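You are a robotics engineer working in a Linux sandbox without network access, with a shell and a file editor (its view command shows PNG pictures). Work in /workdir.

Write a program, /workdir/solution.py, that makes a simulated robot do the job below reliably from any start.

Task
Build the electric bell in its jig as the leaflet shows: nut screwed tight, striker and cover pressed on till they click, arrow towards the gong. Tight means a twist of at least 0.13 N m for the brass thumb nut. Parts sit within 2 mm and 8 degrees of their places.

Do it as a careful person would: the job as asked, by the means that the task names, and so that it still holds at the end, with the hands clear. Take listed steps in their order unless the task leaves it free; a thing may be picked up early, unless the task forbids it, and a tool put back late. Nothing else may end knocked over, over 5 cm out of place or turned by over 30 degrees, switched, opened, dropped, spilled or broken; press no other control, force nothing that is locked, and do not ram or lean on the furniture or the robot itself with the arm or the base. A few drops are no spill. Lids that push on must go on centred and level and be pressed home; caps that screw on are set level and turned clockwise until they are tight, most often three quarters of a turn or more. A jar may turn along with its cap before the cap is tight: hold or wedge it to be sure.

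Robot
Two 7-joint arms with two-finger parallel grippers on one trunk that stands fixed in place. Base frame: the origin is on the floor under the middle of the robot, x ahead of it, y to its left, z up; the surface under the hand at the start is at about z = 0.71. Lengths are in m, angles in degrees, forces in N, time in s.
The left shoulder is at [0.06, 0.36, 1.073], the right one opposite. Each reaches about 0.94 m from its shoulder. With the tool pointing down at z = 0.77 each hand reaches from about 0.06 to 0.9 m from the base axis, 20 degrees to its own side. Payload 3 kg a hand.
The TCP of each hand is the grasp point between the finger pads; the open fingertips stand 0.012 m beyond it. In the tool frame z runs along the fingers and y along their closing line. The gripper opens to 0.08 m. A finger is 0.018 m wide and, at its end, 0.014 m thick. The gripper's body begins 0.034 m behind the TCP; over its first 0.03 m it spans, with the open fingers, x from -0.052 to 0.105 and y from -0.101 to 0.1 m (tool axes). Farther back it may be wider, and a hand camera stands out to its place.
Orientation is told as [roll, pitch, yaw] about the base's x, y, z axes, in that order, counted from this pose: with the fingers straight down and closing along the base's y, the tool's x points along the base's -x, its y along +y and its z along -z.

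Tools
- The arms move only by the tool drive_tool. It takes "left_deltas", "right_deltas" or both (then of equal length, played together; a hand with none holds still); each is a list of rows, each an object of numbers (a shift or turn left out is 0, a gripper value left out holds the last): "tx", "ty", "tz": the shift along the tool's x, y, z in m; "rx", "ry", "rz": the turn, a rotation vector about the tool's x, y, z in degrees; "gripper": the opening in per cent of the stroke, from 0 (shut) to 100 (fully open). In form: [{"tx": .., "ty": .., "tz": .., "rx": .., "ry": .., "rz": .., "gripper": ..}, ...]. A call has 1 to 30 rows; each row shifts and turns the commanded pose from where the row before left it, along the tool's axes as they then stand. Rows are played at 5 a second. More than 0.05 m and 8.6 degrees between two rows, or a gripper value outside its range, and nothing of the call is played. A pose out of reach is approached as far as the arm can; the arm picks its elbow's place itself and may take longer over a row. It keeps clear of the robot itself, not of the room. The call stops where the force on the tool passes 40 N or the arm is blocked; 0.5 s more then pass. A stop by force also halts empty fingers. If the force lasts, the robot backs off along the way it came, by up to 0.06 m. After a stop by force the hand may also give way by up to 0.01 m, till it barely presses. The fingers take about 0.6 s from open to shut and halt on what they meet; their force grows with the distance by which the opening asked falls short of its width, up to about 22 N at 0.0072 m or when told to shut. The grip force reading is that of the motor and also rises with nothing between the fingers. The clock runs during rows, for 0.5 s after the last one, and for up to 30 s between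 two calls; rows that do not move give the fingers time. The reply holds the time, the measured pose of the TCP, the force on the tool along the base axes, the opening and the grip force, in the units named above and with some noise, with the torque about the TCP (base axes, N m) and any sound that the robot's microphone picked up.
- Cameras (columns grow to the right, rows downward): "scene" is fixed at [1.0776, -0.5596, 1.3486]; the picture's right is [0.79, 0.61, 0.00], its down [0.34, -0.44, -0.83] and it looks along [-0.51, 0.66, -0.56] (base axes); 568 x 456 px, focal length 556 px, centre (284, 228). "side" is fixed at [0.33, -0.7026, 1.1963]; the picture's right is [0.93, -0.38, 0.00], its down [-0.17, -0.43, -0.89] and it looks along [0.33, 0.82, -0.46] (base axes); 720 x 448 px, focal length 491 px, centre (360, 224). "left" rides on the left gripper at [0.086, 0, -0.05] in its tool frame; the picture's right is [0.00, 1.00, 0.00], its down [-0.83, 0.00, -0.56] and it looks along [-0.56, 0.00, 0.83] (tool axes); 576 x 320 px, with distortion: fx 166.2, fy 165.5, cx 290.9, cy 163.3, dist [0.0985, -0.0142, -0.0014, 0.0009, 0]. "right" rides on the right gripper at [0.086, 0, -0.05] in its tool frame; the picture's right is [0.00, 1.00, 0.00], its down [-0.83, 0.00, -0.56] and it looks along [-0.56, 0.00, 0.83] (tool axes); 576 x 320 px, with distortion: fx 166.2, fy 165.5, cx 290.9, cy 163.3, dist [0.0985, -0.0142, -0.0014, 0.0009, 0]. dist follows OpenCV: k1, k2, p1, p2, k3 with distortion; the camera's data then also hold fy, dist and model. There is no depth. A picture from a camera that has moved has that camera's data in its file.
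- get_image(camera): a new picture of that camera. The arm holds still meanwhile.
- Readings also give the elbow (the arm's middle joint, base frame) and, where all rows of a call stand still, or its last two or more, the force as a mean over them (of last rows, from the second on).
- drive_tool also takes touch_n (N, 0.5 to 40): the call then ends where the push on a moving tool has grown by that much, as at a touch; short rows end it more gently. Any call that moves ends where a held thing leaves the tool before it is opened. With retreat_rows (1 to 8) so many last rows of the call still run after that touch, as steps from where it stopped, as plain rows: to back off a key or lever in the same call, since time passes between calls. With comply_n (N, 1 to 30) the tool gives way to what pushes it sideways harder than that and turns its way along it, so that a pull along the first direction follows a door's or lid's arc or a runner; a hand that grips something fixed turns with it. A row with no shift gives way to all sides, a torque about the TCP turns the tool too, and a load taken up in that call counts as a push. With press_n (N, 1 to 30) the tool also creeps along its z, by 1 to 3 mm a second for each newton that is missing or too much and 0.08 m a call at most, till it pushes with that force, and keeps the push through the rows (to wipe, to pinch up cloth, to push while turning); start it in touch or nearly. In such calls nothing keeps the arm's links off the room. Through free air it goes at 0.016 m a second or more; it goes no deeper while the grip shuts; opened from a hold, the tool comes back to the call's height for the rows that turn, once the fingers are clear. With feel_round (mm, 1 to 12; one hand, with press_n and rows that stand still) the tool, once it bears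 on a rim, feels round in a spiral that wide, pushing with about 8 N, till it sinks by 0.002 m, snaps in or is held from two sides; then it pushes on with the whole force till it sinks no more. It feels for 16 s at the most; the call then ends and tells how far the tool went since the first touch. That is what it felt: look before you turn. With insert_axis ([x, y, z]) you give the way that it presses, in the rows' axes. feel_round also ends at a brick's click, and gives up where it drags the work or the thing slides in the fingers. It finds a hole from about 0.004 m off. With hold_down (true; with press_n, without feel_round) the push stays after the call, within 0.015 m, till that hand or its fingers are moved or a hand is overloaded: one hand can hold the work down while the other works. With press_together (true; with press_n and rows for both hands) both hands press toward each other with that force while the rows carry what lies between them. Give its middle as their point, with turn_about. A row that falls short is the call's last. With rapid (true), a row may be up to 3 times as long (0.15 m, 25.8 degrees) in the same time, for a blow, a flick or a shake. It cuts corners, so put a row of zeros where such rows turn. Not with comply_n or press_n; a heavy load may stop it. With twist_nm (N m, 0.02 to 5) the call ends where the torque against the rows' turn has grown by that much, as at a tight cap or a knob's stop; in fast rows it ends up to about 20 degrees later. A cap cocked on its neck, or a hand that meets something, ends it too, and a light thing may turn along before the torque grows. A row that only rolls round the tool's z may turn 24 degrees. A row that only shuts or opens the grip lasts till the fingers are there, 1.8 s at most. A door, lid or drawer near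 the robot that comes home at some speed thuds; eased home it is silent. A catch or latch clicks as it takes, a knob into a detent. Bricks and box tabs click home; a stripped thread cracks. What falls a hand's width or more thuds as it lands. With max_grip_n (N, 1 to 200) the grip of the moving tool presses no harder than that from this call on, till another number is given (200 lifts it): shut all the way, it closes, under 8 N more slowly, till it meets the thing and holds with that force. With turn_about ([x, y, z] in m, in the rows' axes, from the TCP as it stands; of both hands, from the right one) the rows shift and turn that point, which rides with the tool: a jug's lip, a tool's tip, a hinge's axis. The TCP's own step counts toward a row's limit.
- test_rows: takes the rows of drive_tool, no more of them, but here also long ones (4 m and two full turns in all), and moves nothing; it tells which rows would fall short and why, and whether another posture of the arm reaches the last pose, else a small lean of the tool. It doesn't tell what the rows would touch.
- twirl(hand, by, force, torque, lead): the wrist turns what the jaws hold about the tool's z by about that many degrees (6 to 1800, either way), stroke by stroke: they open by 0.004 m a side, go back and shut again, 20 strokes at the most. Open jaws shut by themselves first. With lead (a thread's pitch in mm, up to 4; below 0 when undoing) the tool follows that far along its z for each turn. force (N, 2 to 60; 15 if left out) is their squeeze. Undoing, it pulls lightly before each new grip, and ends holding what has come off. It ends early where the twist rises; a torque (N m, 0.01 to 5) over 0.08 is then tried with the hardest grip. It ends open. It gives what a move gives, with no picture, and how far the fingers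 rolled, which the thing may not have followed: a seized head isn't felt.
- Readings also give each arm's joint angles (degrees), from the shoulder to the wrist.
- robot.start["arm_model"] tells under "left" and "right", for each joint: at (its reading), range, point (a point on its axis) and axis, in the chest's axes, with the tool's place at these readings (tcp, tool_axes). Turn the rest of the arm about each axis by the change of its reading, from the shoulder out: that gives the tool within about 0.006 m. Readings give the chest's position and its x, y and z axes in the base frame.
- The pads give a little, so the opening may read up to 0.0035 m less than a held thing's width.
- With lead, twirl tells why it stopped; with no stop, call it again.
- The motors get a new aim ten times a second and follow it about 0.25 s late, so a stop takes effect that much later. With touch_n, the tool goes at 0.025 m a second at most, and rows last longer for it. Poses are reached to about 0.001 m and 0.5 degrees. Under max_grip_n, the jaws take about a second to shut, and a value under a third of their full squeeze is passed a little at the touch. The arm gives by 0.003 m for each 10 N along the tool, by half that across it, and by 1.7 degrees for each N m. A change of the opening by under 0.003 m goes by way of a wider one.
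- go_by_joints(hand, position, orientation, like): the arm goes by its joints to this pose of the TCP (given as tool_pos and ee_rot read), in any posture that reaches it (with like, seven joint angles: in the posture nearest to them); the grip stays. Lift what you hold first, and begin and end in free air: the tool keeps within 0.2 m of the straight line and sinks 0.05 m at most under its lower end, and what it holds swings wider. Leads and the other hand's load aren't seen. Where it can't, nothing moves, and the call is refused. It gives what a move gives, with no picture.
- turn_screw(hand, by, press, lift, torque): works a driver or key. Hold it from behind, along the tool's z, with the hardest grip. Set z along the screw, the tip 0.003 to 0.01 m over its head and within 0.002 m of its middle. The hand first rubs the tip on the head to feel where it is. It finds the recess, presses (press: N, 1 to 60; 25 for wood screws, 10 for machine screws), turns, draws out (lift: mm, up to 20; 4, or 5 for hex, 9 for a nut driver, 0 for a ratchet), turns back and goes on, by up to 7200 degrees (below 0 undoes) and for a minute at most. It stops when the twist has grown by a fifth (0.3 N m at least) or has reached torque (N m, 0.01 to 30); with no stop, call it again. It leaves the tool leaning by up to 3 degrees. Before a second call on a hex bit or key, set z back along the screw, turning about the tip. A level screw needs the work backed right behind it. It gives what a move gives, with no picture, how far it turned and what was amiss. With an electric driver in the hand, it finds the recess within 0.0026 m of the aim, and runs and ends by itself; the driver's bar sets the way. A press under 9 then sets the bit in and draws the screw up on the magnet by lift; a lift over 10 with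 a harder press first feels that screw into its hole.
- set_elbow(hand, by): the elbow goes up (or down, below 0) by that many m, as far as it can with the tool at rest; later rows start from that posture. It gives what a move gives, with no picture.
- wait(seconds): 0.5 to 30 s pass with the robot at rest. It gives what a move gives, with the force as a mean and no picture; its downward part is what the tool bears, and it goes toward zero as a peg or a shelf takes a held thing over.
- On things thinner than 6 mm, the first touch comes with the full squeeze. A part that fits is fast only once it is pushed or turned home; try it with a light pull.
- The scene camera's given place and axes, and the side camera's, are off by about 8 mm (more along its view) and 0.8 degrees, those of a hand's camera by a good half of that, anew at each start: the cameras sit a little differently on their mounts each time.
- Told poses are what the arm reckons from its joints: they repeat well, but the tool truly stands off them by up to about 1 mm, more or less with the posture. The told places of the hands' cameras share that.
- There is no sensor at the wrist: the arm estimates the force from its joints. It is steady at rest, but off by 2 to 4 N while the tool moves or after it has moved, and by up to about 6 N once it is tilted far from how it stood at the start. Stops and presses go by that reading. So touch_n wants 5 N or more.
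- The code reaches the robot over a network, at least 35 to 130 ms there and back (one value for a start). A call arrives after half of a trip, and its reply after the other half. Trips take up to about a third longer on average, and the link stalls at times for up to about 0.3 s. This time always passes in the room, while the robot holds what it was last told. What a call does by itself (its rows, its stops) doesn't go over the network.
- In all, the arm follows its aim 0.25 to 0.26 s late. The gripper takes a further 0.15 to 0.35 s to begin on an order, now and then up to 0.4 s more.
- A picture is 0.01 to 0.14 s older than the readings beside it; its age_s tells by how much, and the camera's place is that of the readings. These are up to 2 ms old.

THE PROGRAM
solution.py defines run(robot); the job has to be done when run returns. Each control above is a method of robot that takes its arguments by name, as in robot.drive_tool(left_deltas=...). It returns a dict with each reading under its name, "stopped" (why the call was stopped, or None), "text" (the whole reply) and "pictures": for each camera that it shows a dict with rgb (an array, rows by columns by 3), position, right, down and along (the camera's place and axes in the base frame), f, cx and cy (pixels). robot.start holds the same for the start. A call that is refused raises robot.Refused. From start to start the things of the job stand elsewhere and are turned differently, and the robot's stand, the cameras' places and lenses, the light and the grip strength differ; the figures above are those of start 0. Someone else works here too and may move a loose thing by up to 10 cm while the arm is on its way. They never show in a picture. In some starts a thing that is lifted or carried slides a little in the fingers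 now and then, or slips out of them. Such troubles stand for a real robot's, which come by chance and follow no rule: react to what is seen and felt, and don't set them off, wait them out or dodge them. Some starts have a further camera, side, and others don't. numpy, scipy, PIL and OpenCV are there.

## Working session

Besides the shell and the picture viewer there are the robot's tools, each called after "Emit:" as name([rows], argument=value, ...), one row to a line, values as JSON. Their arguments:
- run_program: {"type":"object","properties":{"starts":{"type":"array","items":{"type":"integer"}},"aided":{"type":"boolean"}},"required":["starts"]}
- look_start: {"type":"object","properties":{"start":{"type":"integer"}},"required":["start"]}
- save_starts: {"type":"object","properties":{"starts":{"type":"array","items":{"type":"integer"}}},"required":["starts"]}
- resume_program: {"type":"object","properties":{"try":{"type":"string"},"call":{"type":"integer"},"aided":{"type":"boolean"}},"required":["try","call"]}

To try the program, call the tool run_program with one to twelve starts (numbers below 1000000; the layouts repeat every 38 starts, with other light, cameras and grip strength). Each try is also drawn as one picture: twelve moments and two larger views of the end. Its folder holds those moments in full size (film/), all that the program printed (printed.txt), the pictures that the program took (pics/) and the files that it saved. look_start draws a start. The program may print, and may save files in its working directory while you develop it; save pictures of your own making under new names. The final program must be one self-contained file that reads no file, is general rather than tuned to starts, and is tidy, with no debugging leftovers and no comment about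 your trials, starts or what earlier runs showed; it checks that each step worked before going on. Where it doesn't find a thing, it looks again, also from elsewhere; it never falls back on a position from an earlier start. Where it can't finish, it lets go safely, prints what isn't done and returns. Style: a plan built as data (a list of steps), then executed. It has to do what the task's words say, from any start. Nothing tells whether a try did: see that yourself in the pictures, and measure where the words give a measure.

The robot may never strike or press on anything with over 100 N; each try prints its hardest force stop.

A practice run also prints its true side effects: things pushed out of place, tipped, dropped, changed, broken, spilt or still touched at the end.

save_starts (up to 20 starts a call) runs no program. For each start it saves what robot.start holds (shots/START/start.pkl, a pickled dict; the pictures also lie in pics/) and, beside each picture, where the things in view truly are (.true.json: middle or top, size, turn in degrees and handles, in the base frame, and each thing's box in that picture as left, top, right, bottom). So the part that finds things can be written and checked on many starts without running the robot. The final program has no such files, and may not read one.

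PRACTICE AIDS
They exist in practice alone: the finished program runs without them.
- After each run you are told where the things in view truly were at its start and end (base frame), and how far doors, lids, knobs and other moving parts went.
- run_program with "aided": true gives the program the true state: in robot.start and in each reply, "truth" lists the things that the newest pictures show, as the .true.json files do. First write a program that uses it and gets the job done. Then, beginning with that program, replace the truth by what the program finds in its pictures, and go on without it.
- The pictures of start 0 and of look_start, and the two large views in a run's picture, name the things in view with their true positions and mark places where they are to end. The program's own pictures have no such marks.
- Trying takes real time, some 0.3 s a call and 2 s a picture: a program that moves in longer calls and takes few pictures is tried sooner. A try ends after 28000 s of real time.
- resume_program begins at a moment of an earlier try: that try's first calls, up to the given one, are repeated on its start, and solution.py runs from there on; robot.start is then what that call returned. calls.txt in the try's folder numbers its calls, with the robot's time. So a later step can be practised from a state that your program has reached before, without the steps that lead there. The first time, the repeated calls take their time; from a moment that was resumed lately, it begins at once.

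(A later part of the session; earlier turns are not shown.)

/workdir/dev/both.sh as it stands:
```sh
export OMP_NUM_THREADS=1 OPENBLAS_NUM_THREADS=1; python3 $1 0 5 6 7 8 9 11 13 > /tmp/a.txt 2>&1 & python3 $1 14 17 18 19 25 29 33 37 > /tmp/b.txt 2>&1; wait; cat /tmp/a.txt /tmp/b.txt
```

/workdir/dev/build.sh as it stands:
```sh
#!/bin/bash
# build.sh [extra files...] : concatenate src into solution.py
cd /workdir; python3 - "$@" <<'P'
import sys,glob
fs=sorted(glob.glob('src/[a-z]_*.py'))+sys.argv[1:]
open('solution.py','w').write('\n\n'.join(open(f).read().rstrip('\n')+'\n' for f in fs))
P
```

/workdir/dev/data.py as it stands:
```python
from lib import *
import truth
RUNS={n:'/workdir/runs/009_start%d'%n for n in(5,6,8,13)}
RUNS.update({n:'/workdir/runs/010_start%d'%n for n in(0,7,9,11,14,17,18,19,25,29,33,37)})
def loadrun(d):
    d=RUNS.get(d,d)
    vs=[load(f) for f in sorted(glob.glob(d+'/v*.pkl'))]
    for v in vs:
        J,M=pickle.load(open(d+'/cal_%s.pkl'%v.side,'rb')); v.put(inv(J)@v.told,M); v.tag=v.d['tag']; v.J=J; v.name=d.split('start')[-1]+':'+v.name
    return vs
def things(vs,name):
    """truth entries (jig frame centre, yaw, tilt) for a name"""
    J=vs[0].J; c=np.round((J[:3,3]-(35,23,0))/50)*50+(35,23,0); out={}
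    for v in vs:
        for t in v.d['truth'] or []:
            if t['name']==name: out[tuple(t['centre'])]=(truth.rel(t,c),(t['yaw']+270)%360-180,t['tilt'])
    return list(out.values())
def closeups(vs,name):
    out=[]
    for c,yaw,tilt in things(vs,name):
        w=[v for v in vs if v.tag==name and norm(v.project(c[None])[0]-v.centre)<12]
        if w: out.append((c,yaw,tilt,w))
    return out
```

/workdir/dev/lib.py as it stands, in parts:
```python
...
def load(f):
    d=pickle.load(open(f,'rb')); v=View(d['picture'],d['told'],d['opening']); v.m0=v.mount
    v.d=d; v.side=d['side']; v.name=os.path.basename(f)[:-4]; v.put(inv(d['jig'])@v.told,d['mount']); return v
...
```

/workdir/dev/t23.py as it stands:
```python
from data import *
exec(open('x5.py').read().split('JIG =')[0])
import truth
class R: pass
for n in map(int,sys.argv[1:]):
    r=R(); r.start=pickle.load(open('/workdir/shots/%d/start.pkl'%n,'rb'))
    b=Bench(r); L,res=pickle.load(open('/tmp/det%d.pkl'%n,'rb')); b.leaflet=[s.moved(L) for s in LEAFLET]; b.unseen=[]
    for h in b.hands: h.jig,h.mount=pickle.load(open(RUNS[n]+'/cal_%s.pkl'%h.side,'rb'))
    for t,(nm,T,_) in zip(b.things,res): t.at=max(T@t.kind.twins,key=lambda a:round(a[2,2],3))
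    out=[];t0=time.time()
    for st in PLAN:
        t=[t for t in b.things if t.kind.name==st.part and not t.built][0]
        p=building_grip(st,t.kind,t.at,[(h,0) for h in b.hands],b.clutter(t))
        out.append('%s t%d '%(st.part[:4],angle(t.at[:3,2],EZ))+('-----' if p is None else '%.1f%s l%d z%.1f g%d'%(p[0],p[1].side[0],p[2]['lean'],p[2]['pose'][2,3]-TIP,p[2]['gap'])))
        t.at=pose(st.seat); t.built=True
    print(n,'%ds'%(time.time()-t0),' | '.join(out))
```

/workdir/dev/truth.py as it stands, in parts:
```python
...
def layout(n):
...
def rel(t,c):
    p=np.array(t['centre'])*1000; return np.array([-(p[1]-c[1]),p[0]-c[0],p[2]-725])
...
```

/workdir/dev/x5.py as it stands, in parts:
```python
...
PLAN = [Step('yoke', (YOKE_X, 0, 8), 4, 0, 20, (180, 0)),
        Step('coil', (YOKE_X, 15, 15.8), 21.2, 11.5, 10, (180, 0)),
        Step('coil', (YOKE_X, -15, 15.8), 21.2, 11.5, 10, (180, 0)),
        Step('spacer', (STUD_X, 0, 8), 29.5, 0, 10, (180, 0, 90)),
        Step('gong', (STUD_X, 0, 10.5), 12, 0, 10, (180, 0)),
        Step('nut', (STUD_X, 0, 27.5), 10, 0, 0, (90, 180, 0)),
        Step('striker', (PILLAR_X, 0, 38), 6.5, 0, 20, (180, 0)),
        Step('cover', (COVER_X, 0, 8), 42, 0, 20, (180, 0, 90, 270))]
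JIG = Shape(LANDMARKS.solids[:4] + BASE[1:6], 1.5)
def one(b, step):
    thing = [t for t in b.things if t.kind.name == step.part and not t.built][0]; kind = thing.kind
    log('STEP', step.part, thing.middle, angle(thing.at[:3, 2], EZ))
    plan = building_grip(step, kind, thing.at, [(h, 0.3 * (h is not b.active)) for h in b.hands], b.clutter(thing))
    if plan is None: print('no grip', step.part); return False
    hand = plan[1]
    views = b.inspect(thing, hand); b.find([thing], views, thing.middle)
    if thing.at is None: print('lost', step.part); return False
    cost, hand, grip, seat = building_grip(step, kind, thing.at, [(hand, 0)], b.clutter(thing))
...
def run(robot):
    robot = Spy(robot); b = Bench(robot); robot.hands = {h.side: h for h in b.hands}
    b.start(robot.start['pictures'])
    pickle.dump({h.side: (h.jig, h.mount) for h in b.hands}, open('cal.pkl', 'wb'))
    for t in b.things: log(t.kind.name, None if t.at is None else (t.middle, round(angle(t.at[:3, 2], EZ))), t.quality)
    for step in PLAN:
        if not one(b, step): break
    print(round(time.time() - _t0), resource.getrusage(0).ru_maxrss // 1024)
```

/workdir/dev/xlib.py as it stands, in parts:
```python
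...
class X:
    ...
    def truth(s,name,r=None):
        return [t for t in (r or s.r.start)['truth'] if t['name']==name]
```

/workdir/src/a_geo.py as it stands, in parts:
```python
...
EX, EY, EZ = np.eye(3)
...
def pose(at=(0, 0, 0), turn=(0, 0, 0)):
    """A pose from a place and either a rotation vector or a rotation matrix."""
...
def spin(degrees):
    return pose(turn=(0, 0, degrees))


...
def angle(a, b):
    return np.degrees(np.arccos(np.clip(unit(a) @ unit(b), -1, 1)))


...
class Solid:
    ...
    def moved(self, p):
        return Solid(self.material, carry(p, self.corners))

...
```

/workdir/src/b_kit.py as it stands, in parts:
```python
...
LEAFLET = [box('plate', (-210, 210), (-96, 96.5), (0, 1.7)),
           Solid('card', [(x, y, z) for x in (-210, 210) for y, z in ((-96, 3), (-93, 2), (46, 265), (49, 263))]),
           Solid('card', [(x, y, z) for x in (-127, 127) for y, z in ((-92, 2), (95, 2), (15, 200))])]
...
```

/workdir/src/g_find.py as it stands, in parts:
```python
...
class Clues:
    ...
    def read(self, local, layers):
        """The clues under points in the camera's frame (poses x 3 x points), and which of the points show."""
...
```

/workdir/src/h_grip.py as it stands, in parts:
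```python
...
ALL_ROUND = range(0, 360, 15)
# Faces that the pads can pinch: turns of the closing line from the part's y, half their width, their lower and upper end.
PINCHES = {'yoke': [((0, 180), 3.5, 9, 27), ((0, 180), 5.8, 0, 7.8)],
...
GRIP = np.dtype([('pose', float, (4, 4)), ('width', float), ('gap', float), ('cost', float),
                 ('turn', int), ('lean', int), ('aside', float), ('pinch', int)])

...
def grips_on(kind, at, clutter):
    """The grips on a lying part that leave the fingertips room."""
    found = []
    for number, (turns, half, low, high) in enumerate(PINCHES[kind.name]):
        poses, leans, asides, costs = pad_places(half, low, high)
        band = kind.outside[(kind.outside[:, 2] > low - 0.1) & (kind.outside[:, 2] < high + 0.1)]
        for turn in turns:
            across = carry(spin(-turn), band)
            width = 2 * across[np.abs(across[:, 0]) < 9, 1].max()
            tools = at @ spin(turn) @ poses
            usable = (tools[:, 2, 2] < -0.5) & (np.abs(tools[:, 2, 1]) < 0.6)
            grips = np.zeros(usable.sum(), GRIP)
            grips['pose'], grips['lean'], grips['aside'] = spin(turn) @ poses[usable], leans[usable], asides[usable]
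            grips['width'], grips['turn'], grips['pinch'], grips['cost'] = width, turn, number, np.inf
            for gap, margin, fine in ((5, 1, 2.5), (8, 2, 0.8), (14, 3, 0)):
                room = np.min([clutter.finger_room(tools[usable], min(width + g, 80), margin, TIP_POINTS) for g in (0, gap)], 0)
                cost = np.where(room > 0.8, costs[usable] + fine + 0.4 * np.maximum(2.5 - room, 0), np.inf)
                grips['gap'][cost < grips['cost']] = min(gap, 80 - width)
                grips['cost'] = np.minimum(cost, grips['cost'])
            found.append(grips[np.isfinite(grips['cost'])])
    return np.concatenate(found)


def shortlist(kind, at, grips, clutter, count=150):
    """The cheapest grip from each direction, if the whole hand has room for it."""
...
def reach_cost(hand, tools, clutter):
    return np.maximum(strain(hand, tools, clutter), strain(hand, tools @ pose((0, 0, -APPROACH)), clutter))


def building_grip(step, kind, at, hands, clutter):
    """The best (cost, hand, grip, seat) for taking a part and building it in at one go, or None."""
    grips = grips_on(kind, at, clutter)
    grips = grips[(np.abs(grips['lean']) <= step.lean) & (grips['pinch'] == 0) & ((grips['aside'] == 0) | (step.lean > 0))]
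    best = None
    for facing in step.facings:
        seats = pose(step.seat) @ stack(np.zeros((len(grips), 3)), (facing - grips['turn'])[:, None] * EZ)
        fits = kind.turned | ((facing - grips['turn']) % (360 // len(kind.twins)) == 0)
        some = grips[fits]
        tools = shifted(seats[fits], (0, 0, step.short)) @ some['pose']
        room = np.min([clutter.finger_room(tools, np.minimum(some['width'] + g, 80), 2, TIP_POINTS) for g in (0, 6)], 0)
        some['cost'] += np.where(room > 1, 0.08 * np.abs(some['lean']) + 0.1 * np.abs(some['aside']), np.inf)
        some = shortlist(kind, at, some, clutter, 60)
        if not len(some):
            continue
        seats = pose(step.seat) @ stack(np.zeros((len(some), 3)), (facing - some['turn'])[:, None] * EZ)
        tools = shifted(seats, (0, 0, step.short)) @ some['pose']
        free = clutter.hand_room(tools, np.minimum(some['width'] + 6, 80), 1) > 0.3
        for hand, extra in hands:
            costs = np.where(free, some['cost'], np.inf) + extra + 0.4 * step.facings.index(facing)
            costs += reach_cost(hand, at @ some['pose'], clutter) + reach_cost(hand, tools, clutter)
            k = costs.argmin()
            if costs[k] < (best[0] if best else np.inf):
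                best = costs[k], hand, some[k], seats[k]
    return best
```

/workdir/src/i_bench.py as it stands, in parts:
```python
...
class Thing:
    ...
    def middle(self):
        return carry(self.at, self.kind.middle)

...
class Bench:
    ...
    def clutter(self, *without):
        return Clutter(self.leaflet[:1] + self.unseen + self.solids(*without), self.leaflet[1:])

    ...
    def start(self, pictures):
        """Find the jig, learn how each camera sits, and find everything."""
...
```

```bash
cd /workdir/dev && cat > t24.py <<'P'
from data import *
exec(open('x5.py').read().split('JIG =')[0])
class R: pass
def setup(n):
    r=R(); r.start=pickle.load(open('/workdir/shots/%d/start.pkl'%n,'rb'))
    b=Bench(r); L,res=pickle.load(open('/tmp/det%d.pkl'%n,'rb')); b.leaflet=[s.moved(L) for s in LEAFLET]; b.unseen=[]
    for h in b.hands: h.jig,h.mount=pickle.load(open(RUNS[n]+'/cal_%s.pkl'%h.side,'rb'))
    for t,(nm,T,_) in zip(b.things,res): t.at=max(T@t.kind.twins,key=lambda a:round(a[2,2],3))
    return b
if __name__=='__main__':
  for n in map(int,sys.argv[1:]):
    b=setup(n)
    for st in PLAN:
        t=[t for t in b.things if t.kind.name==st.part and not t.built][0]; cl=b.clutter(t)
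        if building_grip(st,t.kind,t.at,[(h,0) for h in b.hands],cl) is None and t.at[2,2]>.5:
            g=grips_on(t.kind,t.at,cl); g2=g[(np.abs(g['lean'])<=st.lean)&(g['pinch']==0)&(g['turn']%180==0)]; s=shortlist(t.kind,t.at,g2,cl); sa=shortlist(t.kind,t.at,g,cl)
            ok=lambda s:[int(np.isfinite(reach_cost(h,t.at@s['pose'],cl)).sum()) if len(s) else 0 for h in b.hands]
            print(n,st.part,t.middle.round(),'yaw %d tilt %d'%(np.degrees(np.arctan2(t.at[1,0],t.at[0,0])),angle(t.at[:3,2],EZ)),len(g),len(g2),len(s),ok(s),'any',len(sa),ok(sa))
        t.at=pose(st.seat); t.built=True
P
bash both.sh t24.py
```

```text
0 striker [-204.   74.    7.] yaw -25 tilt 8 666 352 0 [0, 0] any 2 [2, 1]
5 striker [-218.   81.    1.] yaw 77 tilt 1 10 0 0 [0, 0] any 0 [0, 0]
6 striker [-82. 137.  -8.] yaw 161 tilt 8 0 0 0 [0, 0] any 0 [0, 0]
8 striker [-207.   47.   14.] yaw -118 tilt 16 534 278 0 [0, 0] any 0 [0, 0]
9 striker [-222.  -30.    7.] yaw -78 tilt 8 0 0 0 [0, 0] any 0 [0, 0]
11 yoke [-214.  124.    8.] yaw -30 tilt 21 2144 940 1 [0, 0] any 8 [1, 1]
11 striker [-216.    7.   12.] yaw 14 tilt 16 690 364 0 [0, 0] any 2 [2, 1]
13 coil [-162. -120.   -5.] yaw -136 tilt 0 4000 0 0 [0, 0] any 62 [60, 44]
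13 striker [-218.   34.    9.] yaw -6 tilt 13 934 390 0 [0, 0] any 2 [2, 1]
17 coil [ -24. -116.   -5.] yaw -153 tilt 0 2388 0 0 [0, 0] any 43 [38, 41]
17 coil [-211. -117.   -5.] yaw -126 tilt 0 2648 0 0 [0, 0] any 37 [37, 25]
17 striker [ -4. 112.  -0.] yaw -175 tilt 26 80 64 0 [0, 0] any 0 [0, 0]
18 coil [-224.   -5.   10.] yaw 96 tilt 0 7678 46 0 [0, 0] any 19 [15, 16]
18 striker [-190.   97.    5.] yaw -172 tilt 37 14 12 0 [0, 0] any 0 [0, 0]
19 coil [-250.   33.   10.] yaw 174 tilt 0 15726 436 0 [0, 0] any 14 [1, 7]
19 coil [133. 172.  -1.] yaw 128 tilt 16 13128 328 0 [0, 0] any 3 [3, 0]
25 striker [-237.   40.    7.] yaw 77 tilt 8 600 314 0 [0, 0] any 2 [0, 0]
33 coil [-250.  -51.   10.] yaw -140 tilt 0 14524 396 0 [0, 0] any 4 [3, 4]
33 striker [-227.  108.    0.] yaw 104 tilt 0 566 326 2 [0, 0] any 2 [0, 0]
```

```bash
cd /workdir && python3 - <<'P'
s=open('src/h_grip.py').read()
a=s.index("# Faces that the pads"); b=s.index("GRIP = ")
s=s[:a]+'''# Faces that the pads can pinch: turns of the closing line from the part's y, the line's x, half the faces' width,
# their lower and upper end, and whether the part can be built in when held there.
PINCHES = {'yoke': [((0, 180), 0, 3.5, 9, 27, True), ((0, 180), 0, 5.8, 0, 7.8, False)],
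           'coil': [(ALL_ROUND, 0, 2, 0, 19, True)],
           'spacer': [(ALL_ROUND, 0, 0, 0, 18, True)],
           'gong': [(ALL_ROUND, 0, 0, 0, 9, True)],
           'nut': [(ALL_ROUND, 0, 0, 0, 11.3, True)],
           'striker': [((0, 180), 0, 5.9, 0, 11.6, True), ((90, 270), 0, 14, 4.2, 11.6, True), ((0, 180), 25, 9, 2, 3.4, False)],
           'cover': [((0, 90, 180, 270), 0, 12, 0, 47, True)]}
'''+s[b:]
s=s.replace("('pinch', int)])","('pinch', int), ('final', bool)])")
s=s.replace("for number, (turns, half, low, high) in","for number, (turns, x, half, low, high, final) in")
s=s.replace("        band = kind.outside[(kind.outside[:, 2] > low - 0.1) & (kind.outside[:, 2] < high + 0.1)]\n","        band = kind.outside[(kind.outside[:, 2] > low - 0.1) & (kind.outside[:, 2] < high + 0.1)] - (x, 0, 0)\n")
s=s.replace("            tools = at @ spin(turn) @ poses\n","            line = pose((x, 0, 0), (0, 0, turn))\n            tools = at @ line @ poses\n")
s=s.replace("= spin(turn) @ poses[usable], leans","= line @ poses[usable], leans")
s=s.replace("grips['pinch'], grips['cost'] = width, turn, number, np.inf","grips['pinch'], grips['final'], grips['cost'] = width, turn, number, final, np.inf")
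s=s.replace("(grips['pinch'] == 0)","grips['final']")
open('src/h_grip.py','w').write(s)
s=open('dev/x5.py').read()
s=s.replace("6.5, 0, 20, (180, 0))","6.5, 0, 20, (180, 0, 90, 270))")
s=s.replace("        if not one(b, step): break","        one(b, step)")
open('dev/x5.py','w').write(s)
P
cd dev; python3 - <<'P'
import truth,numpy as np
for n in range(38):
    L,c=truth.layout(n); s=''
    for t in L:
        if t['name'] in truth.NAMES:
            p=truth.rel(t,c)
            if t['tilt']>(40 if t['name'].split()[-1] in('gong','cover','striker') else 5) or p[0]<-200 or (abs(p[1])>100 and abs(p[1])<135 and 'coil' in t['name']): s+=' %s(%d,%d)t%d'%(t['name'].split()[-1],p[0],p[1],t['tilt'])
    print(n,s)
P
bash both.sh t23.py | grep -o '^[0-9]* \|stri[^|]*' | paste - -
```

```text
0  coil(-218,-126)t90 nut(283,-8)t180 striker(-203,75)t8
1  yoke(169,139)t13
2  coil(-239,54)t0
3  coil(96,-119)t0 spacer(19,-113)t90 striker(-202,78)t8
0 	stri t8 ----- 
5 	stri t1 3.8r l-20 z7.3 g14 
6 	stri t8 2.2r l0 z5.0 g14 
7 	stri t1 0.3r l0 z3.0 g14 
8 	stri t16 2.7l l10 z4.9 g14 
9 	stri t8 4.9l l-10 z5.9 g14 
11 	stri t16 ----- 
13 	stri t13 ----- 
14 	stri t5 1.8r l20 z3.3 g14 
17 	stri t26 2.9r l-10 z4.9 g14 
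18 	stri t37 ----- 
19 	stri t8 3.6l l10 z6.9 g14 
25 	stri t8 4.0r l-20 z7.3 g14 
29 	stri t1 1.9r l0 z7.0 g14 
33 	stri t0 3.6l l10 z6.9 g14 
37 	stri t14 1.9r l0 z6.0 g14 Traceback (most recent call last):
  File "<stdin>", line 6, in <module>
  File "/workdir/dev/truth.py", line 13, in rel
    p=np.array(t['centre'])*1000; return np.array([-(p[1]-c[1]),p[0]-c[0],p[2]-725])
                                                          ~^^^
TypeError: 'NoneType' object is not subscriptable
```

```bash
cd /workdir && dev/build.sh dev/rec.py dev/x5.py && python3 -c "import ast;ast.parse(open('solution.py').read())"
```

```text
(no output)
```

Emit:
run_program(starts=[1,2,29], aided=true)

```text
start 1: the program ran to its end; ended at 780 s after 326 calls; force stops 0; side effects: none; picture: runs/011_start1/film.png
truly, at the start (base frame, m): iron yoke middle [0.624, -0.196, 0.73], turned -97.0 degrees; bell coil middle [0.416, -0.065, 0.734], turned -82.0 degrees; bell coil middle [0.557, -0.112, 0.734], turned 73.0 degrees; white gong spacer middle [0.367, -0.114, 0.719], turned -27.0 degrees; chrome gong middle [0.453, -0.285, 0.73], turned -51.0 degrees; brass thumb nut middle [0.4, 0.014, 0.732], turned 24.0 degrees; bell striker middle [0.65, -0.086, 0.716], turned -19.0 degrees; red bell cover middle [0.625, 0.11, 0.741], turned 104.0 degrees; wound coil middle [0.848, 0.174, 0.937], turned -90.0 degrees; wound coil middle [0.848, 0.074, 0.937], turned -90.0 degrees; wound coil middle [0.848, -0.026, 0.937], turned -90.0 degrees; turret clamp lever middle [0.872, 0.27, 0.914], turned to -0.0 degrees (shut 0.0, open 55.0); tape strip end middle [0.831, 0.17, 0.8], turned to -0.0 degrees (shut 0.0, open 110.0); tape strip end middle [0.833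, 0.128, 0.8], turned to -0.0 degrees (shut 0.0, open 110.0); black bell base middle [0.485, -0.027, 0.747], turned -90.0 degrees; bell board middle [0.485, -0.027, 0.724], turned -90.0 degrees
truly, at the end (base frame, m): iron yoke middle [0.484, 0.002, 0.747], turned -90.0 degrees; bell coil middle [0.47, 0.002, 0.75], turned -90.0 degrees; bell coil middle [0.499, 0.002, 0.75], turned 90.0 degrees; white gong spacer middle [0.484, -0.063, 0.742], turned 60.0 degrees; chrome gong middle [0.485, -0.063, 0.744], turned 95.0 degrees; brass thumb nut middle [0.485, -0.063, 0.759], turned -87.0 degrees; bell striker middle [0.485, -0.005, 0.764], turned -89.0 degrees; red bell cover middle [0.485, 0.012, 0.757], turned -90.0 degrees; black bell base middle [0.485, -0.027, 0.747], turned -90.0 degrees; bell board middle [0.485, -0.027, 0.724], turned -90.0 degrees; started masking tape roll middle [0.683, -0.179, 0.714], turned -92.0 degrees; tape strip middle [0.758, -0.203, 0.8], turned -85.0 degrees; tape strip length middle [0.808, -0.126, 0.8], turned to -0.0 degrees (shut 0.0, open 110.0); tape strip end middle [0.831, -0.062, 0.8], turned to -0.0 degrees (shut 0.0, open 110.0); tape strip length middle [0.77, -0.202, 0.8], turned to -0.1 degrees (shut 0.0, open 110.0); tape strip end middle [0.833, 0.128, 0.8], turned to -0.0 degrees (shut 0.0, open 110.0)
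truly, parts that move: turret clamp lever turns from 0 (shut) to 55 (open) degrees: -0 at the start, -0 to -0 on the way, -0 at the end; tape strip end turns from 0 (shut) to 110 (open) degrees: -0 at the start, -0 to -0 on the way, -0 at the end; tape strip end turns from 0 (shut) to 110 (open) degrees: -0 at the start, -0 to -0 on the way, -0 at the end; tape strip length turns from 0 (shut) to 110 (open) degrees: -0.1 at the start, -0.1 to -0.1 on the way, -0.1 at the end; tape strip length turns from 0 (shut) to 110 (open) degrees: -0 at the start, -0 to -0 on the way, -0 at the end; tape strip length turns from 0 (shut) to 110 (open) degrees: 0.1 at the start, 0.1 to 0.1 on the way, 0.1 at the end; tape strip length turns from 0 (shut) to 110 (open) degrees: -0.1 at the start, -0.1 to -0 on the way, -0.1 at the end; tape strip length turns from 0 (shut) to 110 (open) degrees: -0.1 at the start, -0.1 to -0.1 on the way, -0.1 at the end
1575 475

start 2: the program ran to its end; ended at 625 s after 257 calls; force stops 0; side effects: none; picture: runs/011_start2/film.png
truly, at the start (base frame, m): iron yoke middle [0.52, 0.241, 0.724], turned 162.0 degrees; bell coil middle [0.548, 0.08, 0.734], turned 131.0 degrees; bell coil middle [0.689, 0.312, 0.734], turned 24.0 degrees; white gong spacer middle [0.769, -0.022, 0.719], turned 156.0 degrees; chrome gong middle [0.557, -0.208, 0.718], turned 96.0 degrees; brass thumb nut middle [0.565, -0.111, 0.732], turned -132.0 degrees; bell striker middle [0.75, 0.228, 0.725], turned 118.0 degrees; red bell cover middle [0.733, 0.119, 0.748], turned 84.0 degrees; bell leaflet middle [0.625, 0.568, 0.843], turned -90.0 degrees; tape strip middle [0.907, -0.125, 0.8], turned -85.0 degrees; tape strip middle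 [0.908, -0.103, 0.8], turned -85.0 degrees; black bell base middle [0.635, 0.073, 0.747], turned -90.0 degrees; tape strip length middle [0.92, -0.124, 0.8], turned to -0.1 degrees (shut 0.0, open 110.0); tape strip length middle [0.92, -0.102, 0.8], turned to -0.1 degrees (shut 0.0, open 110.0); wound coil middle [0.998, -0.126, 0.937], turned -90.0 degrees; bell board middle [0.635, 0.073, 0.724], turned -90.0 degrees
truly, at the end (base frame, m): iron yoke middle [0.635, 0.102, 0.747], turned 90.0 degrees; bell coil middle [0.65, 0.101, 0.75], turned -91.0 degrees; bell coil middle [0.689, 0.312, 0.734], turned 24.0 degrees; white gong spacer middle [0.635, 0.036, 0.742], turned -91.0 degrees; chrome gong middle [0.635, 0.036, 0.744], turned 122.0 degrees; brass thumb nut middle [0.635, 0.037, 0.759], turned 100.0 degrees; bell striker middle [0.751, 0.228, 0.725], turned 119.0 degrees; red bell cover middle [0.635, 0.112, 0.757], turned -89.0 degrees; black bell base middle [0.635, 0.073, 0.747], turned -90.0 degrees; bell board middle [0.635, 0.073, 0.724], turned -90.0 degrees; started masking tape roll middle [0.826, -0.066, 0.714], turned -90.0 degrees; tape strip middle [0.907, 0.015, 0.8], turned -86.0 degrees; tape strip middle [0.91, 0.001, 0.8], turned -86.0 degrees; tape strip length middle [0.931, 0.032, 0.8], turned to 0.1 degrees (shut 0.0, open 110.0); tape strip middle [0.91, -0.028, 0.8], turned -87.0 degrees; tape strip length middle [0.922, -0.012, 0.8], turned to -0.1 degrees (shut 0.0, open 110.0)
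truly, parts that move: tape strip length turns from 0 (shut) to 110 (open) degrees: -0.1 at the start, -0.1 to -0.1 on the way, -0.1 at the end; tape strip length turns from 0 (shut) to 110 (open) degrees: -0.1 at the start, -0.1 to -0.1 on the way, -0.1 at the end; tape strip length turns from 0 (shut) to 110 (open) degrees: -0.1 at the start, -0.1 to -0.1 on the way, -0.1 at the end; tape strip length turns from 0 (shut) to 110 (open) degrees: 0.1 at the start, 0.1 to 0.1 on the way, 0.1 at the end; tape strip length turns from 0 (shut) to 110 (open) degrees: -0.1 at the start, -0.1 to -0.1 on the way, -0.1 at the end; tape strip length turns from 0 (shut) to 110 (open) degrees: 0 at the start, 0 to 0 on the way, 0 at the end; tape strip length turns from 0 (shut) to 110 (open) degrees: 0.1 at the start, -0.1 to 0.1 on the way, -0.1 at the end; tape strip length turns from 0 (shut) to 110 (open) degrees: 0.1 at the start, 0.1 to 0.1 on the way, 0.1 at the end
no grip coil
no grip striker
1302 546

start 29: the program ran to its end; ended at 683 s after 282 calls; force stops 0; side effects: none; picture: runs/011_start29/film.png
truly, at the start (base frame, m): iron yoke middle [0.666, 0.051, 0.724], turned -69.0 degrees; bell coil middle [0.548, 0.149, 0.734], turned -69.0 degrees; bell coil middle [0.658, 0.141, 0.722], turned 77.0 degrees; white gong spacer middle [0.517, -0.297, 0.734], turned 177.0 degrees; chrome gong middle [0.446, -0.137, 0.733], turned -18.0 degrees; brass thumb nut middle [0.453, -0.318, 0.732], turned 158.0 degrees; bell striker middle [0.436, -0.034, 0.725], turned -148.0 degrees; red bell cover middle [0.664, -0.31, 0.743], turned 124.0 degrees; bell leaflet middle [0.519, 0.41, 0.843], turned -89.0 degrees; black bell base middle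 [0.535, -0.077, 0.747], turned -90.0 degrees; bell board middle [0.535, -0.077, 0.724], turned -90.0 degrees; tape strip middle [0.808, -0.253, 0.8], turned -85.0 degrees; started masking tape roll middle [0.726, -0.216, 0.714], turned -90.0 degrees; tape strip length middle [0.831, -0.273, 0.8], turned to 0.1 degrees (shut 0.0, open 110.0); wound coil middle [0.898, -0.276, 0.937], turned -90.0 degrees; tape strip length middle [0.843, -0.272, 0.8], turned to 0.0 degrees (shut 0.0, open 110.0)
truly, at the end (base frame, m): iron yoke middle [0.535, -0.05, 0.749], turned -90.0 degrees; bell coil middle [0.551, -0.05, 0.752], turned -90.0 degrees; bell coil middle [0.658, 0.141, 0.722], turned 77.0 degrees; white gong spacer middle [0.535, -0.115, 0.746], turned 142.0 degrees; chrome gong middle [0.535, -0.115, 0.749], turned 32.0 degrees; brass thumb nut middle [0.535, -0.115, 0.764], turned -111.0 degrees; bell striker middle [0.535, -0.056, 0.766], turned -90.0 degrees; red bell cover middle [0.535, -0.04, 0.758], turned -90.0 degrees; black bell base middle [0.535, -0.079, 0.75], turned -90.0 degrees; bell board middle [0.535, -0.077, 0.724], turned -90.0 degrees; started masking tape roll middle [0.726, -0.216, 0.714], turned -90.0 degrees; tape strip middle [0.808, -0.253, 0.8], turned -85.0 degrees; tape strip end middle [0.883, -0.07, 0.8], turned to -0.0 degrees (shut 0.0, open 110.0); taped coil middle [0.18, 0.71, 0.757], turned -43.0 degrees; taped coil middle [0.135, 0.705, 0.757], turned 57.0 degrees; tape strip end middle [0.883, -0.157, 0.8], turned to -0.0 degrees (shut 0.0, open 110.0)
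truly, parts that move: tape strip length turns from 0 (shut) to 110 (open) degrees: 0.1 at the start, 0.1 to 0.1 on the way, 0.1 at the end; tape strip length turns from 0 (shut) to 110 (open) degrees: 0 at the start, 0 to 0 on the way, 0 at the end; tape strip length turns from 0 (shut) to 110 (open) degrees: 0.1 at the start, -0.1 to 0.1 on the way, -0.1 at the end; tape strip end turns from 0 (shut) to 110 (open) degrees: -0 at the start, -0 to -0 on the way, -0 at the end; tape strip end turns from 0 (shut) to 110 (open) degrees: -0 at the start, -0 to -0 on the way, -0 at the end; tape strip end turns from 0 (shut) to 110 (open) degrees: -0 at the start, -0 to -0 on the way, -0 at the end; tape strip length turns from 0 (shut) to 110 (open) degrees: 0 at the start, 0 to 0 on the way, 0 at the end; turret clamp lever turns from 0 (shut) to 55 (open) degrees: -0 at the start, -0 to -0 on the way, -0 at the end
no grip coil
1441 490
```

```bash
cd /workdir; sed -n '/^STEP/,$p' runs/011_start1/log.txt | grep -v 'view' | grep -v ' g80  ->' | cut -c1-260 | head -150
```

```text
STEP yoke [168.63 139.51   5.83] 13.765333223945206
   #33 t95 l drive n27 g-  -> [-647.13 -236.44  374.52] F[ 0.  2. -1.] w80.1 gf0 left joints allow a turn about the tool's z of: [250.0, -190.0]
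 grip right 0.8 0 0 0.0 8.0 [-0.  0. 21.] at [169.27 139.23   5.44] 14.041570145662972 0.8521804986617846
   #40 t113 r drive n5 g-  -> [173.2  126.96  55.03] F[-2. -2. -1.] w80.1 gf0 right joints allow a turn about the tool's z of: [230.0, -190.0]
 last look [169.27 139.12   5.4 ] 0.5957744303860665
   #43 t116 r drive n3 g45  -> [171.02 131.67  35.83] F[-2. -3.  0.] w45.0 gf0 right joints allow a turn about the tool's z of: [240.0, -190.0]
   #44 t118 r drive n9 g- {'touch_n': 7} -> [170.25 137.29  11.53] F[-3. -1. -0.] w45.0 gf0 right joints allow a turn about the tool's z of: [240.0, -190.0]
   #45 t119 r drive n1 g-  -> [169.56 137.69  11.43] F[-1. -1. -2.] w45.0 gf0 right joints allow a turn about the tool's z of: [240.0, -190.0]
   #46 t121 r drive n1 g0  -> [169.66 137.69  10.93] F[-1. -0. -1.] w36.9 gf29 right joints allow a turn about the tool's z of: [240.0, -190.0]
   #47 t122 r drive n4 g-  -> [169.13 137.57  41.13] F[-1. -2. -3.] w36.9 gf29 right joints allow a turn about the tool's z of: [230.0, -190.0]
   #48 t125 r drive n11 g-  -> [-29.62  -0.01  63.76] F[-1. -0. -2.] w36.9 gf29 right joints allow a turn about the tool's z of: [210.0, -200.0]
   #49 t127 r drive n4 g-  -> [-29.19  -0.6   35.76] F[-1.  0. -2.] w36.9 gf29 right joints allow a turn about the tool's z of: [210.0, -200.0]
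 hover jig [ 0.6  -0.02  0.79] [ 0.22  0.12 -0.04] 0.5288244551193533 part [ 0.22 -0.06  0.53] [-0.1   0.02 -0.13] 0.437956906808425
   #52 t129 r drive n1 g-  -> [-27.99  -0.1   34.77] F[-1.  0. -0.] w36.9 gf29 right joints allow a turn about the tool's z of: [210.0, -200.0]
   #53 t130 r drive n1 g-  -> [-29.69  -0.09  33.76] F[-1. -1. -2.] w36.9 gf29 right joints allow a turn about the tool's z of: [210.0, -200.0]
   #54 t130 r drive n1 g-  -> [-28.19  -0.1   34.37] F[-1.  0. -2.] w36.9 gf29 right joints allow a turn about the tool's z of: [210.0, -200.0]
   #55 t131 r drive n1 g-  -> [-28.19   0.    34.37] F[-0.  0. -2.] w36.9 gf29 right joints allow a turn about the tool's z of: [210.0, -200.0]
   #56 t134 r drive n7 g- {'touch_n': 8} -> [-29.79  -0.19  28.66] F[-2. -3.  4.] w36.9 gf29 right joints allow a turn about the tool's z of: [210.0, -200.0]
 inserted, left 0.18436424193211565 None
   #57 t135 r drive n1 g44  -> [-29.79  -0.09  28.76] F[-2. -2. -1.] w43.8 gf0 right joints allow a turn about the tool's z of: [210.0, -200.0]
   #58 t137 r drive n5 g-  -> [-29.82  -0.51  62.06] F[-1. -0. -3.] w43.8 gf0 right joints allow a turn about the tool's z of: [210.0, -200.0]
 check [-29.11   0.05   8.32] [-0.2  -1.26 -0.12] 0.6578782296575466
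STEP coil [85.19 72.11 10.2 ] 0.013491290721103442
 grip right 2.7586141071752075 0 0 0.0 14.0 [-0.   0.  23.5] at [85.22 71.99  9.88] 0.0026155759407440475 1.893058419560032
   #71 t158 r drive n1 g-  -> [84.9  72.29 68.61] F[-2. -2. -1.] w79.8 gf0 right joints allow a turn about the tool's z of: [200.0, -200.0]
 last look [85.27 71.93 10.19] 0.6281955314788479
   #74 t161 r drive n2 g38  -> [85.31 72.21 49.31] F[-2. -0. -2.] w37.5 gf0 right joints allow a turn about the tool's z of: [200.0, -200.0]
   #75 t164 r drive n9 g- {'touch_n': 7} -> [85.24 72.52 24.41] F[-2.  1.  2.] w37.5 gf0 right joints allow a turn about the tool's z of: [200.0, -200.0]
   #76 t165 r drive n1 g-  -> [85.34 72.52 24.41] F[-1.  1.  1.] w37.5 gf0 right joints allow a turn about the tool's z of: [200.0, -200.0]
   #77 t165 r drive n1 g-  -> [85.34 71.22 23.41] F[-0.  0. -0.] w37.5 gf0 right joints allow a turn about the tool's z of: [200.0, -200.0]
   #78 t166 r drive n1 g-  -> [84.64 71.82 24.51] F[-0.  0. -2.] w37.5 gf0 right joints allow a turn about the tool's z of: [200.0, -200.0]
   #79 t168 r drive n1 g0  -> [85.24 72.52 24.81] F[-2. -1. -2.] w23.1 gf29 right joints allow a turn about the tool's z of: [200.0, -200.0]
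   #80 t169 r drive n4 g-  -> [85.81 71.9  54.51] F[-2. -1. -2.] w23.1 gf29 right joints allow a turn about the tool's z of: [200.0, -200.0]
   #81 t171 r drive n7 g-  -> [-29.91  15.97  83.37] F[-2. -1. -1.] w23.1 gf29 right joints allow a turn about the tool's z of: [210.0, -200.0]
   #82 t172 r drive n3 g-  -> [-28.99  15.68  65.28] F[-0.  0.  0.] w23.1 gf29 right joints allow a turn about the tool's z of: [210.0, -200.0]
 hover jig [0.49 0.19 0.69] [-0.02 -0.17 -0.08] 0.6152445601682717 part [-0.22  0.68  0.78] [ 0.45  1.19 -0.09] 0.4048646078008772
   #85 t175 r drive n1 g-  -> [-29.09  15.78  62.98] F[-1. -1. -0.] w23.1 gf29 right joints allow a turn about the tool's z of: [210.0, -200.0]
   #86 t175 r drive n1 g-  -> [-28.89  15.58  62.78] F[-1. -1. -0.] w23.1 gf29 right joints allow a turn about the tool's z of: [210.0, -200.0]
   #87 t176 r drive n1 g-  -> [-29.09  14.19  62.87] F[-1. -1. -2.] w23.1 gf29 right joints allow a turn about the tool's z of: [210.0, -200.0]
   #88 t177 r drive n1 g-  -> [-28.99  15.78  62.78] F[-2.  1. -1.] w23.1 gf29 right joints allow a turn about the tool's z of: [210.0, -200.0]
   #89 t180 r drive n11 g- {'touch_n': 8} -> [-29.08  14.89  51.07] F[-2. -1.  0.] w23.1 gf29 right joints allow a turn about the tool's z of: [210.0, -200.0]
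 inserted, left 11.22797112127914 None
   #90 t181 r drive n1 g31  -> [-29.08  14.99  51.17] F[-1. -1. -0.] w30.9 gf0 right joints allow a turn about the tool's z of: [210.0, -200.0]
   #91 t183 r drive n5 g-  -> [-30.21  15.77  85.87] F[-2. -0. -1.] w30.9 gf0 right joints allow a turn about the tool's z of: [210.0, -190.0]
 check [-29.08  15.12  16.71] [0.03 1.59 1.6 ] 0.635909263198453
STEP coil [ 37.99 -69.24  10.16] 0.007080084742084102
 grip right 2.7586141071752075 0 0 0.0 14.0 [-0.   0.  23.5] at [ 38.15 -68.62   9.74] 0.004849650230913781 1.5881667642203054
   #104 t205 r drive n5 g-  -> [ 39.37 -67.73  68.08] F[-2. -1. -0.] w80.1 gf0 right joints allow a turn about the tool's z of: [220.0, -200.0]
 last look [ 38.21 -68.85  10.04] 0.6295194265857729
   #107 t208 r drive n2 g38  -> [ 39.39 -68.02  48.58] F[-2. -2. -0.] w38.1 gf0 right joints allow a turn about the tool's z of: [220.0, -200.0]
   #108 t211 r drive n9 g- {'touch_n': 7} -> [ 39.11 -68.3   23.28] F[-2. -2. -1.] w38.1 gf0 right joints allow a turn about the tool's z of: [220.0, -200.0]
   #109 t212 r drive n1 g-  -> [ 38.4  -69.1   24.38] F[-2. -2. -2.] w38.1 gf0 right joints allow a turn about the tool's z of: [220.0, -200.0]
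   #110 t212 r drive n1 g-  -> [ 37.61 -68.5   23.58] F[-1. -1. -2.] w38.1 gf0 right joints allow a turn about the tool's z of: [220.0, -200.0]
   #111 t213 r drive n1 g-  -> [ 37.71 -68.6   23.78] F[-2. -1. -2.] w38.1 gf0 right joints allow a turn about the tool's z of: [220.0, -200.0]
   #112 t214 r drive n1 g0  -> [ 38.7  -69.1   24.08] F[-0.  0. -1.] w22.8 gf29 right joints allow a turn about the tool's z of: [220.0, -200.0]
   #113 t216 r drive n4 g-  -> [ 38.38 -68.62  54.48] F[-2. -2. -1.] w22.8 gf28 right joints allow a turn about the tool's z of: [220.0, -200.0]
   #114 t218 r drive n5 g-  -> [-28.06 -14.13  82.26] F[-2. -1. -1.] w22.8 gf29 right joints allow a turn about the tool's z of: [210.0, -200.0]
   #115 t219 r drive n3 g-  -> [-28.44 -14.42  64.06] F[-1. -2. -0.] w22.8 gf29 right joints allow a turn about the tool's z of: [210.0, -200.0]
 hover jig [ 0.45 -0.    0.19] [ 0.22 -0.13 -0.06] 0.5781685150098591 part [-0.43 -0.23  0.7 ] [-0.24  0.82 -0.07] 0.4476900972380734
   #118 t221 r drive n1 g-  -> [-27.84 -14.52  61.36] F[-2. -1. -0.] w22.8 gf29 right joints allow a turn about the tool's z of: [210.0, -200.0]
   #119 t222 r drive n1 g-  -> [-27.74 -14.62  61.36] F[-2. -1. -0.] w22.8 gf29 right joints allow a turn about the tool's z of: [210.0, -200.0]
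   #120 t223 r drive n1 g-  -> [-28.64 -15.32  62.55] F[-0. -1.  0.] w22.8 gf29 right joints allow a turn about the tool's z of: [210.0, -200.0]
   #121 t224 r drive n1 g-  -> [-28.64 -15.32  62.55] F[-0. -1. -0.] w22.8 gf29 right joints allow a turn about the tool's z of: [210.0, -200.0]
   #122 t227 r drive n11 g- {'touch_n': 8} -> [-28.23 -15.51  50.65] F[-3. -1. -0.] w22.8 gf29 right joints allow a turn about the tool's z of: [210.0, -200.0]
 inserted, left 11.785870373615992 None
   #123 t228 r drive n1 g31  -> [-28.23 -15.51  50.65] F[-2. -2. -1.] w30.9 gf0 right joints allow a turn about the tool's z of: [210.0, -200.0]
   #124 t230 r drive n5 g-  -> [-27.96 -16.03  84.75] F[-0. -1. -0.] w30.9 gf0 right joints allow a turn about the tool's z of: [210.0, -200.0]
 check [-29.03 -14.42  16.63] [1.42 0.97 0.37] 0.5829560950042577
STEP spacer [  87.27 -118.26   -5.51] 0.010623215868611353
 grip right 0.6768610810091951 60 0 0.0 14.0 [-0. -0. 15.] at [  87.03 -117.84   -5.87] 0.0016555809180357419 1.8885613276130997
   #137 t254 r drive n5 g-  -> [  87.61 -117.39   44.79] F[-1. -2. -0.] w80.1 gf0 right joints allow a turn about the tool's z of: [130.0, -300.0]
 last look [  87.01 -117.85   -5.67] 0.7359032822623232
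   #140 t257 r drive n2 g32  -> [  87.22 -116.78   25.49] F[-0. -2. -1.] w32.1 gf0 right joints allow a turn about the tool's z of: [130.0, -300.0]
   #141 t259 r drive n9 g- {'touch_n': 7} -> [  87.05 -117.06    0.28] F[-1. -2.  0.] w32.1 gf0 right joints allow a turn about the tool's z of: [130.0, -300.0]
   #142 t260 r drive n1 g-  -> [  87.15 -117.16    0.28] F[-1. -1.  0.] w32.1 gf0 right joints allow a turn about the tool's z of: [130.0, -300.0]
   #143 t261 r drive n1 g-  -> [  87.15 -117.16    0.28] F[-1. -2.  0.] w32.1 gf0 right joints allow a turn about the tool's z of: [130.0, -300.0]
   #144 t262 r drive n1 g-  -> [  87.14 -118.76    0.18] F[-1. -3. -0.] w32.1 gf0 right joints allow a turn about the tool's z of: [130.0, -300.0]
   #145 t263 r drive n1 g0  -> [  87.14 -118.66    0.18] F[-1. -2. -0.] w16.5 gf29 right joints allow a turn about the tool's z of: [130.0, -300.0]
   #146 t264 r drive n4 g-  -> [  87.12 -118.88   29.98] F[-1. -1. -1.] w16.5 gf29 right joints allow a turn about the tool's z of: [130.0, -300.0]
   #147 t269 r drive n19 g-  -> [37.28  1.07 74.92] F[-0. -1.  0.] w16.5 gf29 right joints allow a turn about the tool's z of: [220.0, -200.0]
   #148 t270 r drive n3 g-  -> [37.39  0.28 56.22] F[-0. -2.  0.] w16.5 gf29 right joints allow a turn about the tool's z of: [220.0, -200.0]
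 hover jig [ 0.1  -0.22  0.46] [ 0.01 -0.09 -0.07] 0.6674746191398835 part [-0.39  0.11  0.2 ] [-0.03 -0.02  0.  ] 0.6259660760103216
   #151 t273 r drive n1 g-  -> [37.19  0.68 54.92] F[-0. -1. -2.] w16.5 gf29 right joints allow a turn about the tool's z of: [220.0, -200.0]
   #152 t274 r drive n1 g-  -> [38.09  0.08 54.82] F[-2. -0. -1.] w16.5 gf29 right joints allow a turn about the tool's z of: [220.0, -200.0]
   #153 t274 r drive n1 g-  -> [37.69 -0.22 54.32] F[-2. -2. -1.] w16.5 gf29 right joints allow a turn about the tool's z of: [220.0, -200.0]
   #154 t275 r drive n1 g-  -> [37.79 -0.22 54.42] F[-1. -1. -1.] w16.5 gf30 right joints allow a turn about the tool's z of: [220.0, -200.0]
   #155 t281 r drive n28 g- {'touch_n': 8} -> [37.12  0.1  23.42] F[-3. -1.  4.] w16.5 gf29 right joints allow a turn about the tool's z of: [220.0, -200.0]
 inserted, left 0.30928938493089575 None
   #156 t283 r drive n1 g25  -> [37.12  0.   23.32] F[-2. -0. -1.] w24.6 gf0 right joints allow a turn about the tool's z of: [220.0, -200.0]
   #157 t285 r drive n5 g-  -> [37.19 -0.52 56.02] F[-2. -2. -3.] w24.6 gf0 right joints allow a turn about the tool's z of: [220.0, -200.0]
 check [36.76  0.05  8.92] [-1.02  0.67 -0.52] 0.6889719944567401
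STEP gong [257.45 -33.16   4.93] 31.199443766427326
 grip right 3.5165266285973624 90 0 -6.0 14.0 [-0.  -6.  11.5] at [258.33 -32.92   5.89] 26.916428602178442 1.8893109230941598
   #170 t312 r drive n24 g-  -> [276.84 -35.11  50.7 ] F[-1. -1.  0.] w79.5 gf0 right joints allow a turn about the tool's z of: [120.0, -310.0]
 last look [258.34 -32.76   6.03] 0.5296345635527214
   #173 t315 r drive n2 g72  -> [268.25 -35.58  32.6 ] F[-0. -1. -2.] w71.7 gf0 right joints allow a turn about the tool's z of: [120.0, -310.0]
   #174 t317 r drive n9 g- {'touch_n': 7} -> [256.37 -34.85  10.49] F[-1. -1.  1.] w71.4 gf0 right joints allow a turn about the tool's z of: [120.0, -310.0]
   #175 t318 r drive n1 g-  -> [255.27 -35.65  10.79] F[ 0. -0. -1.] w71.7 gf0 right joints allow a turn about the tool's z of: [120.0, -310.0]
   #176 t319 r drive n1 g-  -> [255.37 -35.55  10.79] F[ 0. -1. -1.] w71.7 gf0 right joints allow a turn about the tool's z of: [120.0, -310.0]
   #177 t320 r drive n1 g-  -> [254.47 -35.35  11.39] F[-1. -2. -1.] w71.7 gf0 right joints allow a turn about the tool's z of: [120.0, -310.0]
   #178 t321 r drive n1 g0  -> [254.77 -35.55  10.99] F[-1. -1. -2.] w56.4 gf29 right joints allow a turn about the tool's z of: [120.0, -310.0]
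   #179 t323 r drive n4 g-  -> [255.25 -35.67  40.69] F[-0. -1. -3.] w56.4 gf29 right joints allow a turn about the tool's z of: [120.0, -310.0]
   #180 t328 r drive n24 g-  -> [43.49  0.17 55.13] F[-2. -1.  1.] w56.4 gf29 right joints allow a turn about the tool's z of: [220.0, -190.0]
   #181 t330 r drive n3 g-  -> [43.01  0.28 37.03] F[-3. -2.  0.] w56.4 gf29 right joints allow a turn about the tool's z of: [220.0, -200.0]
 hover jig [ 0.07 -0.03  0.52] [-0.01 -0.06 -0.03] 0.7709412942886761 part [ 0.09 -0.01  0.29] [ 0.49 -0.1   0.04] 0.46721930810604595
   #184 t332 r drive n1 g-  -> [43.31  0.29 35.03] F[-1. -1. -2.] w56.4 gf29 right joints allow a turn about the tool's z of: [220.0, -200.0]
   #185 t333 r drive n1 g-  -> [42.31 -0.21 35.93] F[-1. -2. -1.] w56.4 gf29 right joints allow a turn about the tool's z of: [220.0, -200.0]
   #186 t336 r drive n14 g- {'touch_n': 8} -> [42.72 -0.11 22.83] F[-2. -2.  0.] w56.4 gf29 right joints allow a turn about the tool's z of: [220.0, -200.0] | stopped in row 14 (right hand): the force on the tool changed by as much as was asked; the commanded 
 inserted, left 0.7842531505944272 stopped in row 14 (right hand): the force on the tool changed by as much as was asked; the commanded pose now lies on the row's line, as far along as the tool got
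   #187 t338 r drive n1 g65  -> [42.72 -0.11 22.83] F[-1. -1.  0.] w64.5 gf0 right joints allow a turn about the tool's z of: [220.0, -200.0]
   #188 t339 r drive n5 g-  -> [42.49 -0.53 57.33] F[-1. -1. -3.] w64.5 gf0 right joints allow a turn about the tool's z of: [220.0, -190.0]
 check [36.82 -0.25 11.48] [-0.43 -2.6   0.98] 0.45973339143851977
STEP nut [-41.13 -85.11   7.41] 0.007367864255764559
 grip right 1.8969050578595552 45 0 0.0 14.0 [-0.   -0.   13.65] at [-40.95 -84.21   7.07] 0.0013108517601538461 1.6031150870209676
   #201 t360 r drive n3 g-  -> [-40.85 -84.89  58.6 ] F[-3. -1.  1.] w80.1 gf0 right joints allow a turn about the tool's z of: [210.0, -200.0]
 last look [-40.91 -84.35   7.16] 0.4198385202302945
   #204 t363 r drive n2 g34  -> [-41.03 -84.78  38.6 ] F[-2. -1.  0.] w33.9 gf0 right joints allow a turn about the tool's z of: [210.0, -210.0]
   #205 t366 r drive n9 g- {'touch_n': 7} -> [-41.21 -84.66  13.5 ] F[-1. -1. -0.] w33.9 gf0 right joints allow a turn about the tool's z of: [210.0, -210.0]
   #206 t367 r drive n1 g-  -> [-41.01 -84.86  13.4 ] F[-1. -1. -1.] w33.9 gf0 right joints allow a turn about the tool's z of: [210.0, -210.0]
   #207 t367 r drive n1 g-  -> [-40.31 -84.06  14.5 ] F[-3. -2. -2.] w33.9 gf0 right joints allow a turn about the tool's z of: [210.0, -210.0]
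   #208 t368 r drive n1 g-  -> [-40.91 -84.66  14.1 ] F[-2. -1. -1.] w33.9 gf0 right joints allow a turn about the tool's z of: [210.0, -210.0]
   #209 t370 r drive n1 g0  -> [-40.91 -84.66  14.1 ] F[-1.  1. -2.] w18.9 gf30 right joints allow a turn about the tool's z of: [210.0, -210.0]
   #210 t371 r drive n4 g-  -> [-40.94 -84.18  43.9 ] F[-0. -1. -2.] w18.9 gf29 right joints allow a turn about the tool's z of: [210.0, -210.0]
   #211 t375 r drive n16 g-  -> [35.98 -0.63 72.52] F[-2. -1. -2.] w18.9 gf29 right joints allow a turn about the tool's z of: [130.0, -280.0]
   #212 t376 r drive n3 g-  -> [35.39 -0.02 54.92] F[-2. -0. -1.] w18.9 gf29 right joints allow a turn about the tool's z of: [130.0, -290.0]
 hover jig [0.21 0.18 0.37] [0.01 0.18 0.08] 0.7391384740795999 part [-0.21  0.9   0.12] [-0.32  0.31  0.01] 0.43590152935004167
   #215 t379 r drive n1 g-  -> [36.39 -0.92 52.72] F[-1. -1. -1.] w18.9 gf29 right joints allow a turn about the tool's z of: [130.0, -290.0]
   #216 t380 r drive n1 g-  -> [36.39 -0.92 53.62] F[-1. -1. -1.] w18.9 gf30 right joints allow a turn about the tool's z of: [130.0, -290.0]
   #217 t380 r drive n1 g-  -> [36.39 -0.92 53.52] F[-2. -1. -0.] w18.9 gf29 right joints allow a turn about the tool's z of: [130.0, -290.0]
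   #218 t381 r drive n1 g-  -> [35.49 -0.11 53.62] F[-2. -1. -1.] w18.9 gf29 right joints allow a turn about the tool's z of: [130.0, -290.0]
   #219 t384 r drive n12 g- {'touch_n': 8} -> [35.7  -0.61 47.42] F[-1. -1. -1.] w18.9 gf29 right joints allow a turn about the tool's z of: [130.0, -290.0] | stopped in row 9 (right hand): the force on the tool changed by as much as was asked; the commanded p
 inserted, left 5.865618945472704 stopped in row 9 (right hand): the force on the tool changed by as much as was asked; the commanded pose now lies on the row's line, as far along as the tool got
   #222 t436 r twirl n0 g- {'by': 720, 'force': 20, 'torque': 0.2, 'lead': 1} -> [36.7  -0.01 45.02] F[-1.  0. -1.] w30.9 gf0 fingers rolled: 720.0 | strokes: 6
time: 435.7
left_tool_pos: [0.2506, 0.6198, 1.0994]
left_ee_rot: [0.2, 0.1, 40.2]
left_wrist_force: [1.9, 2.3, -0.9]
left_mean force: [1.75, 2.27, -0.87]
left_ft_torque: [-0.15, 0.25, 0.1]
left_gripper_width: 0.0801
left_grip_force: 0.1
left_joint angles: [17.1, -75.4, -49.1, 148.1, -47.6, 97.2, 33.5]
left_elbow: [-0.2008, 0.5059, 1.205]
right_tool_pos: [0.485, -0.0634, 0.77]
right_ee_rot: [-0.9, -0.4, 0.0]
right_wrist_force: [-0.6, 0.1, -1.0]
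right_mean force: [-0.86, 0.01, -0.91]
right_ft_torque: [-0.15, -0.1, 0.03]
right_gripper_width: 0.0309
right_grip_force: 0.0
```

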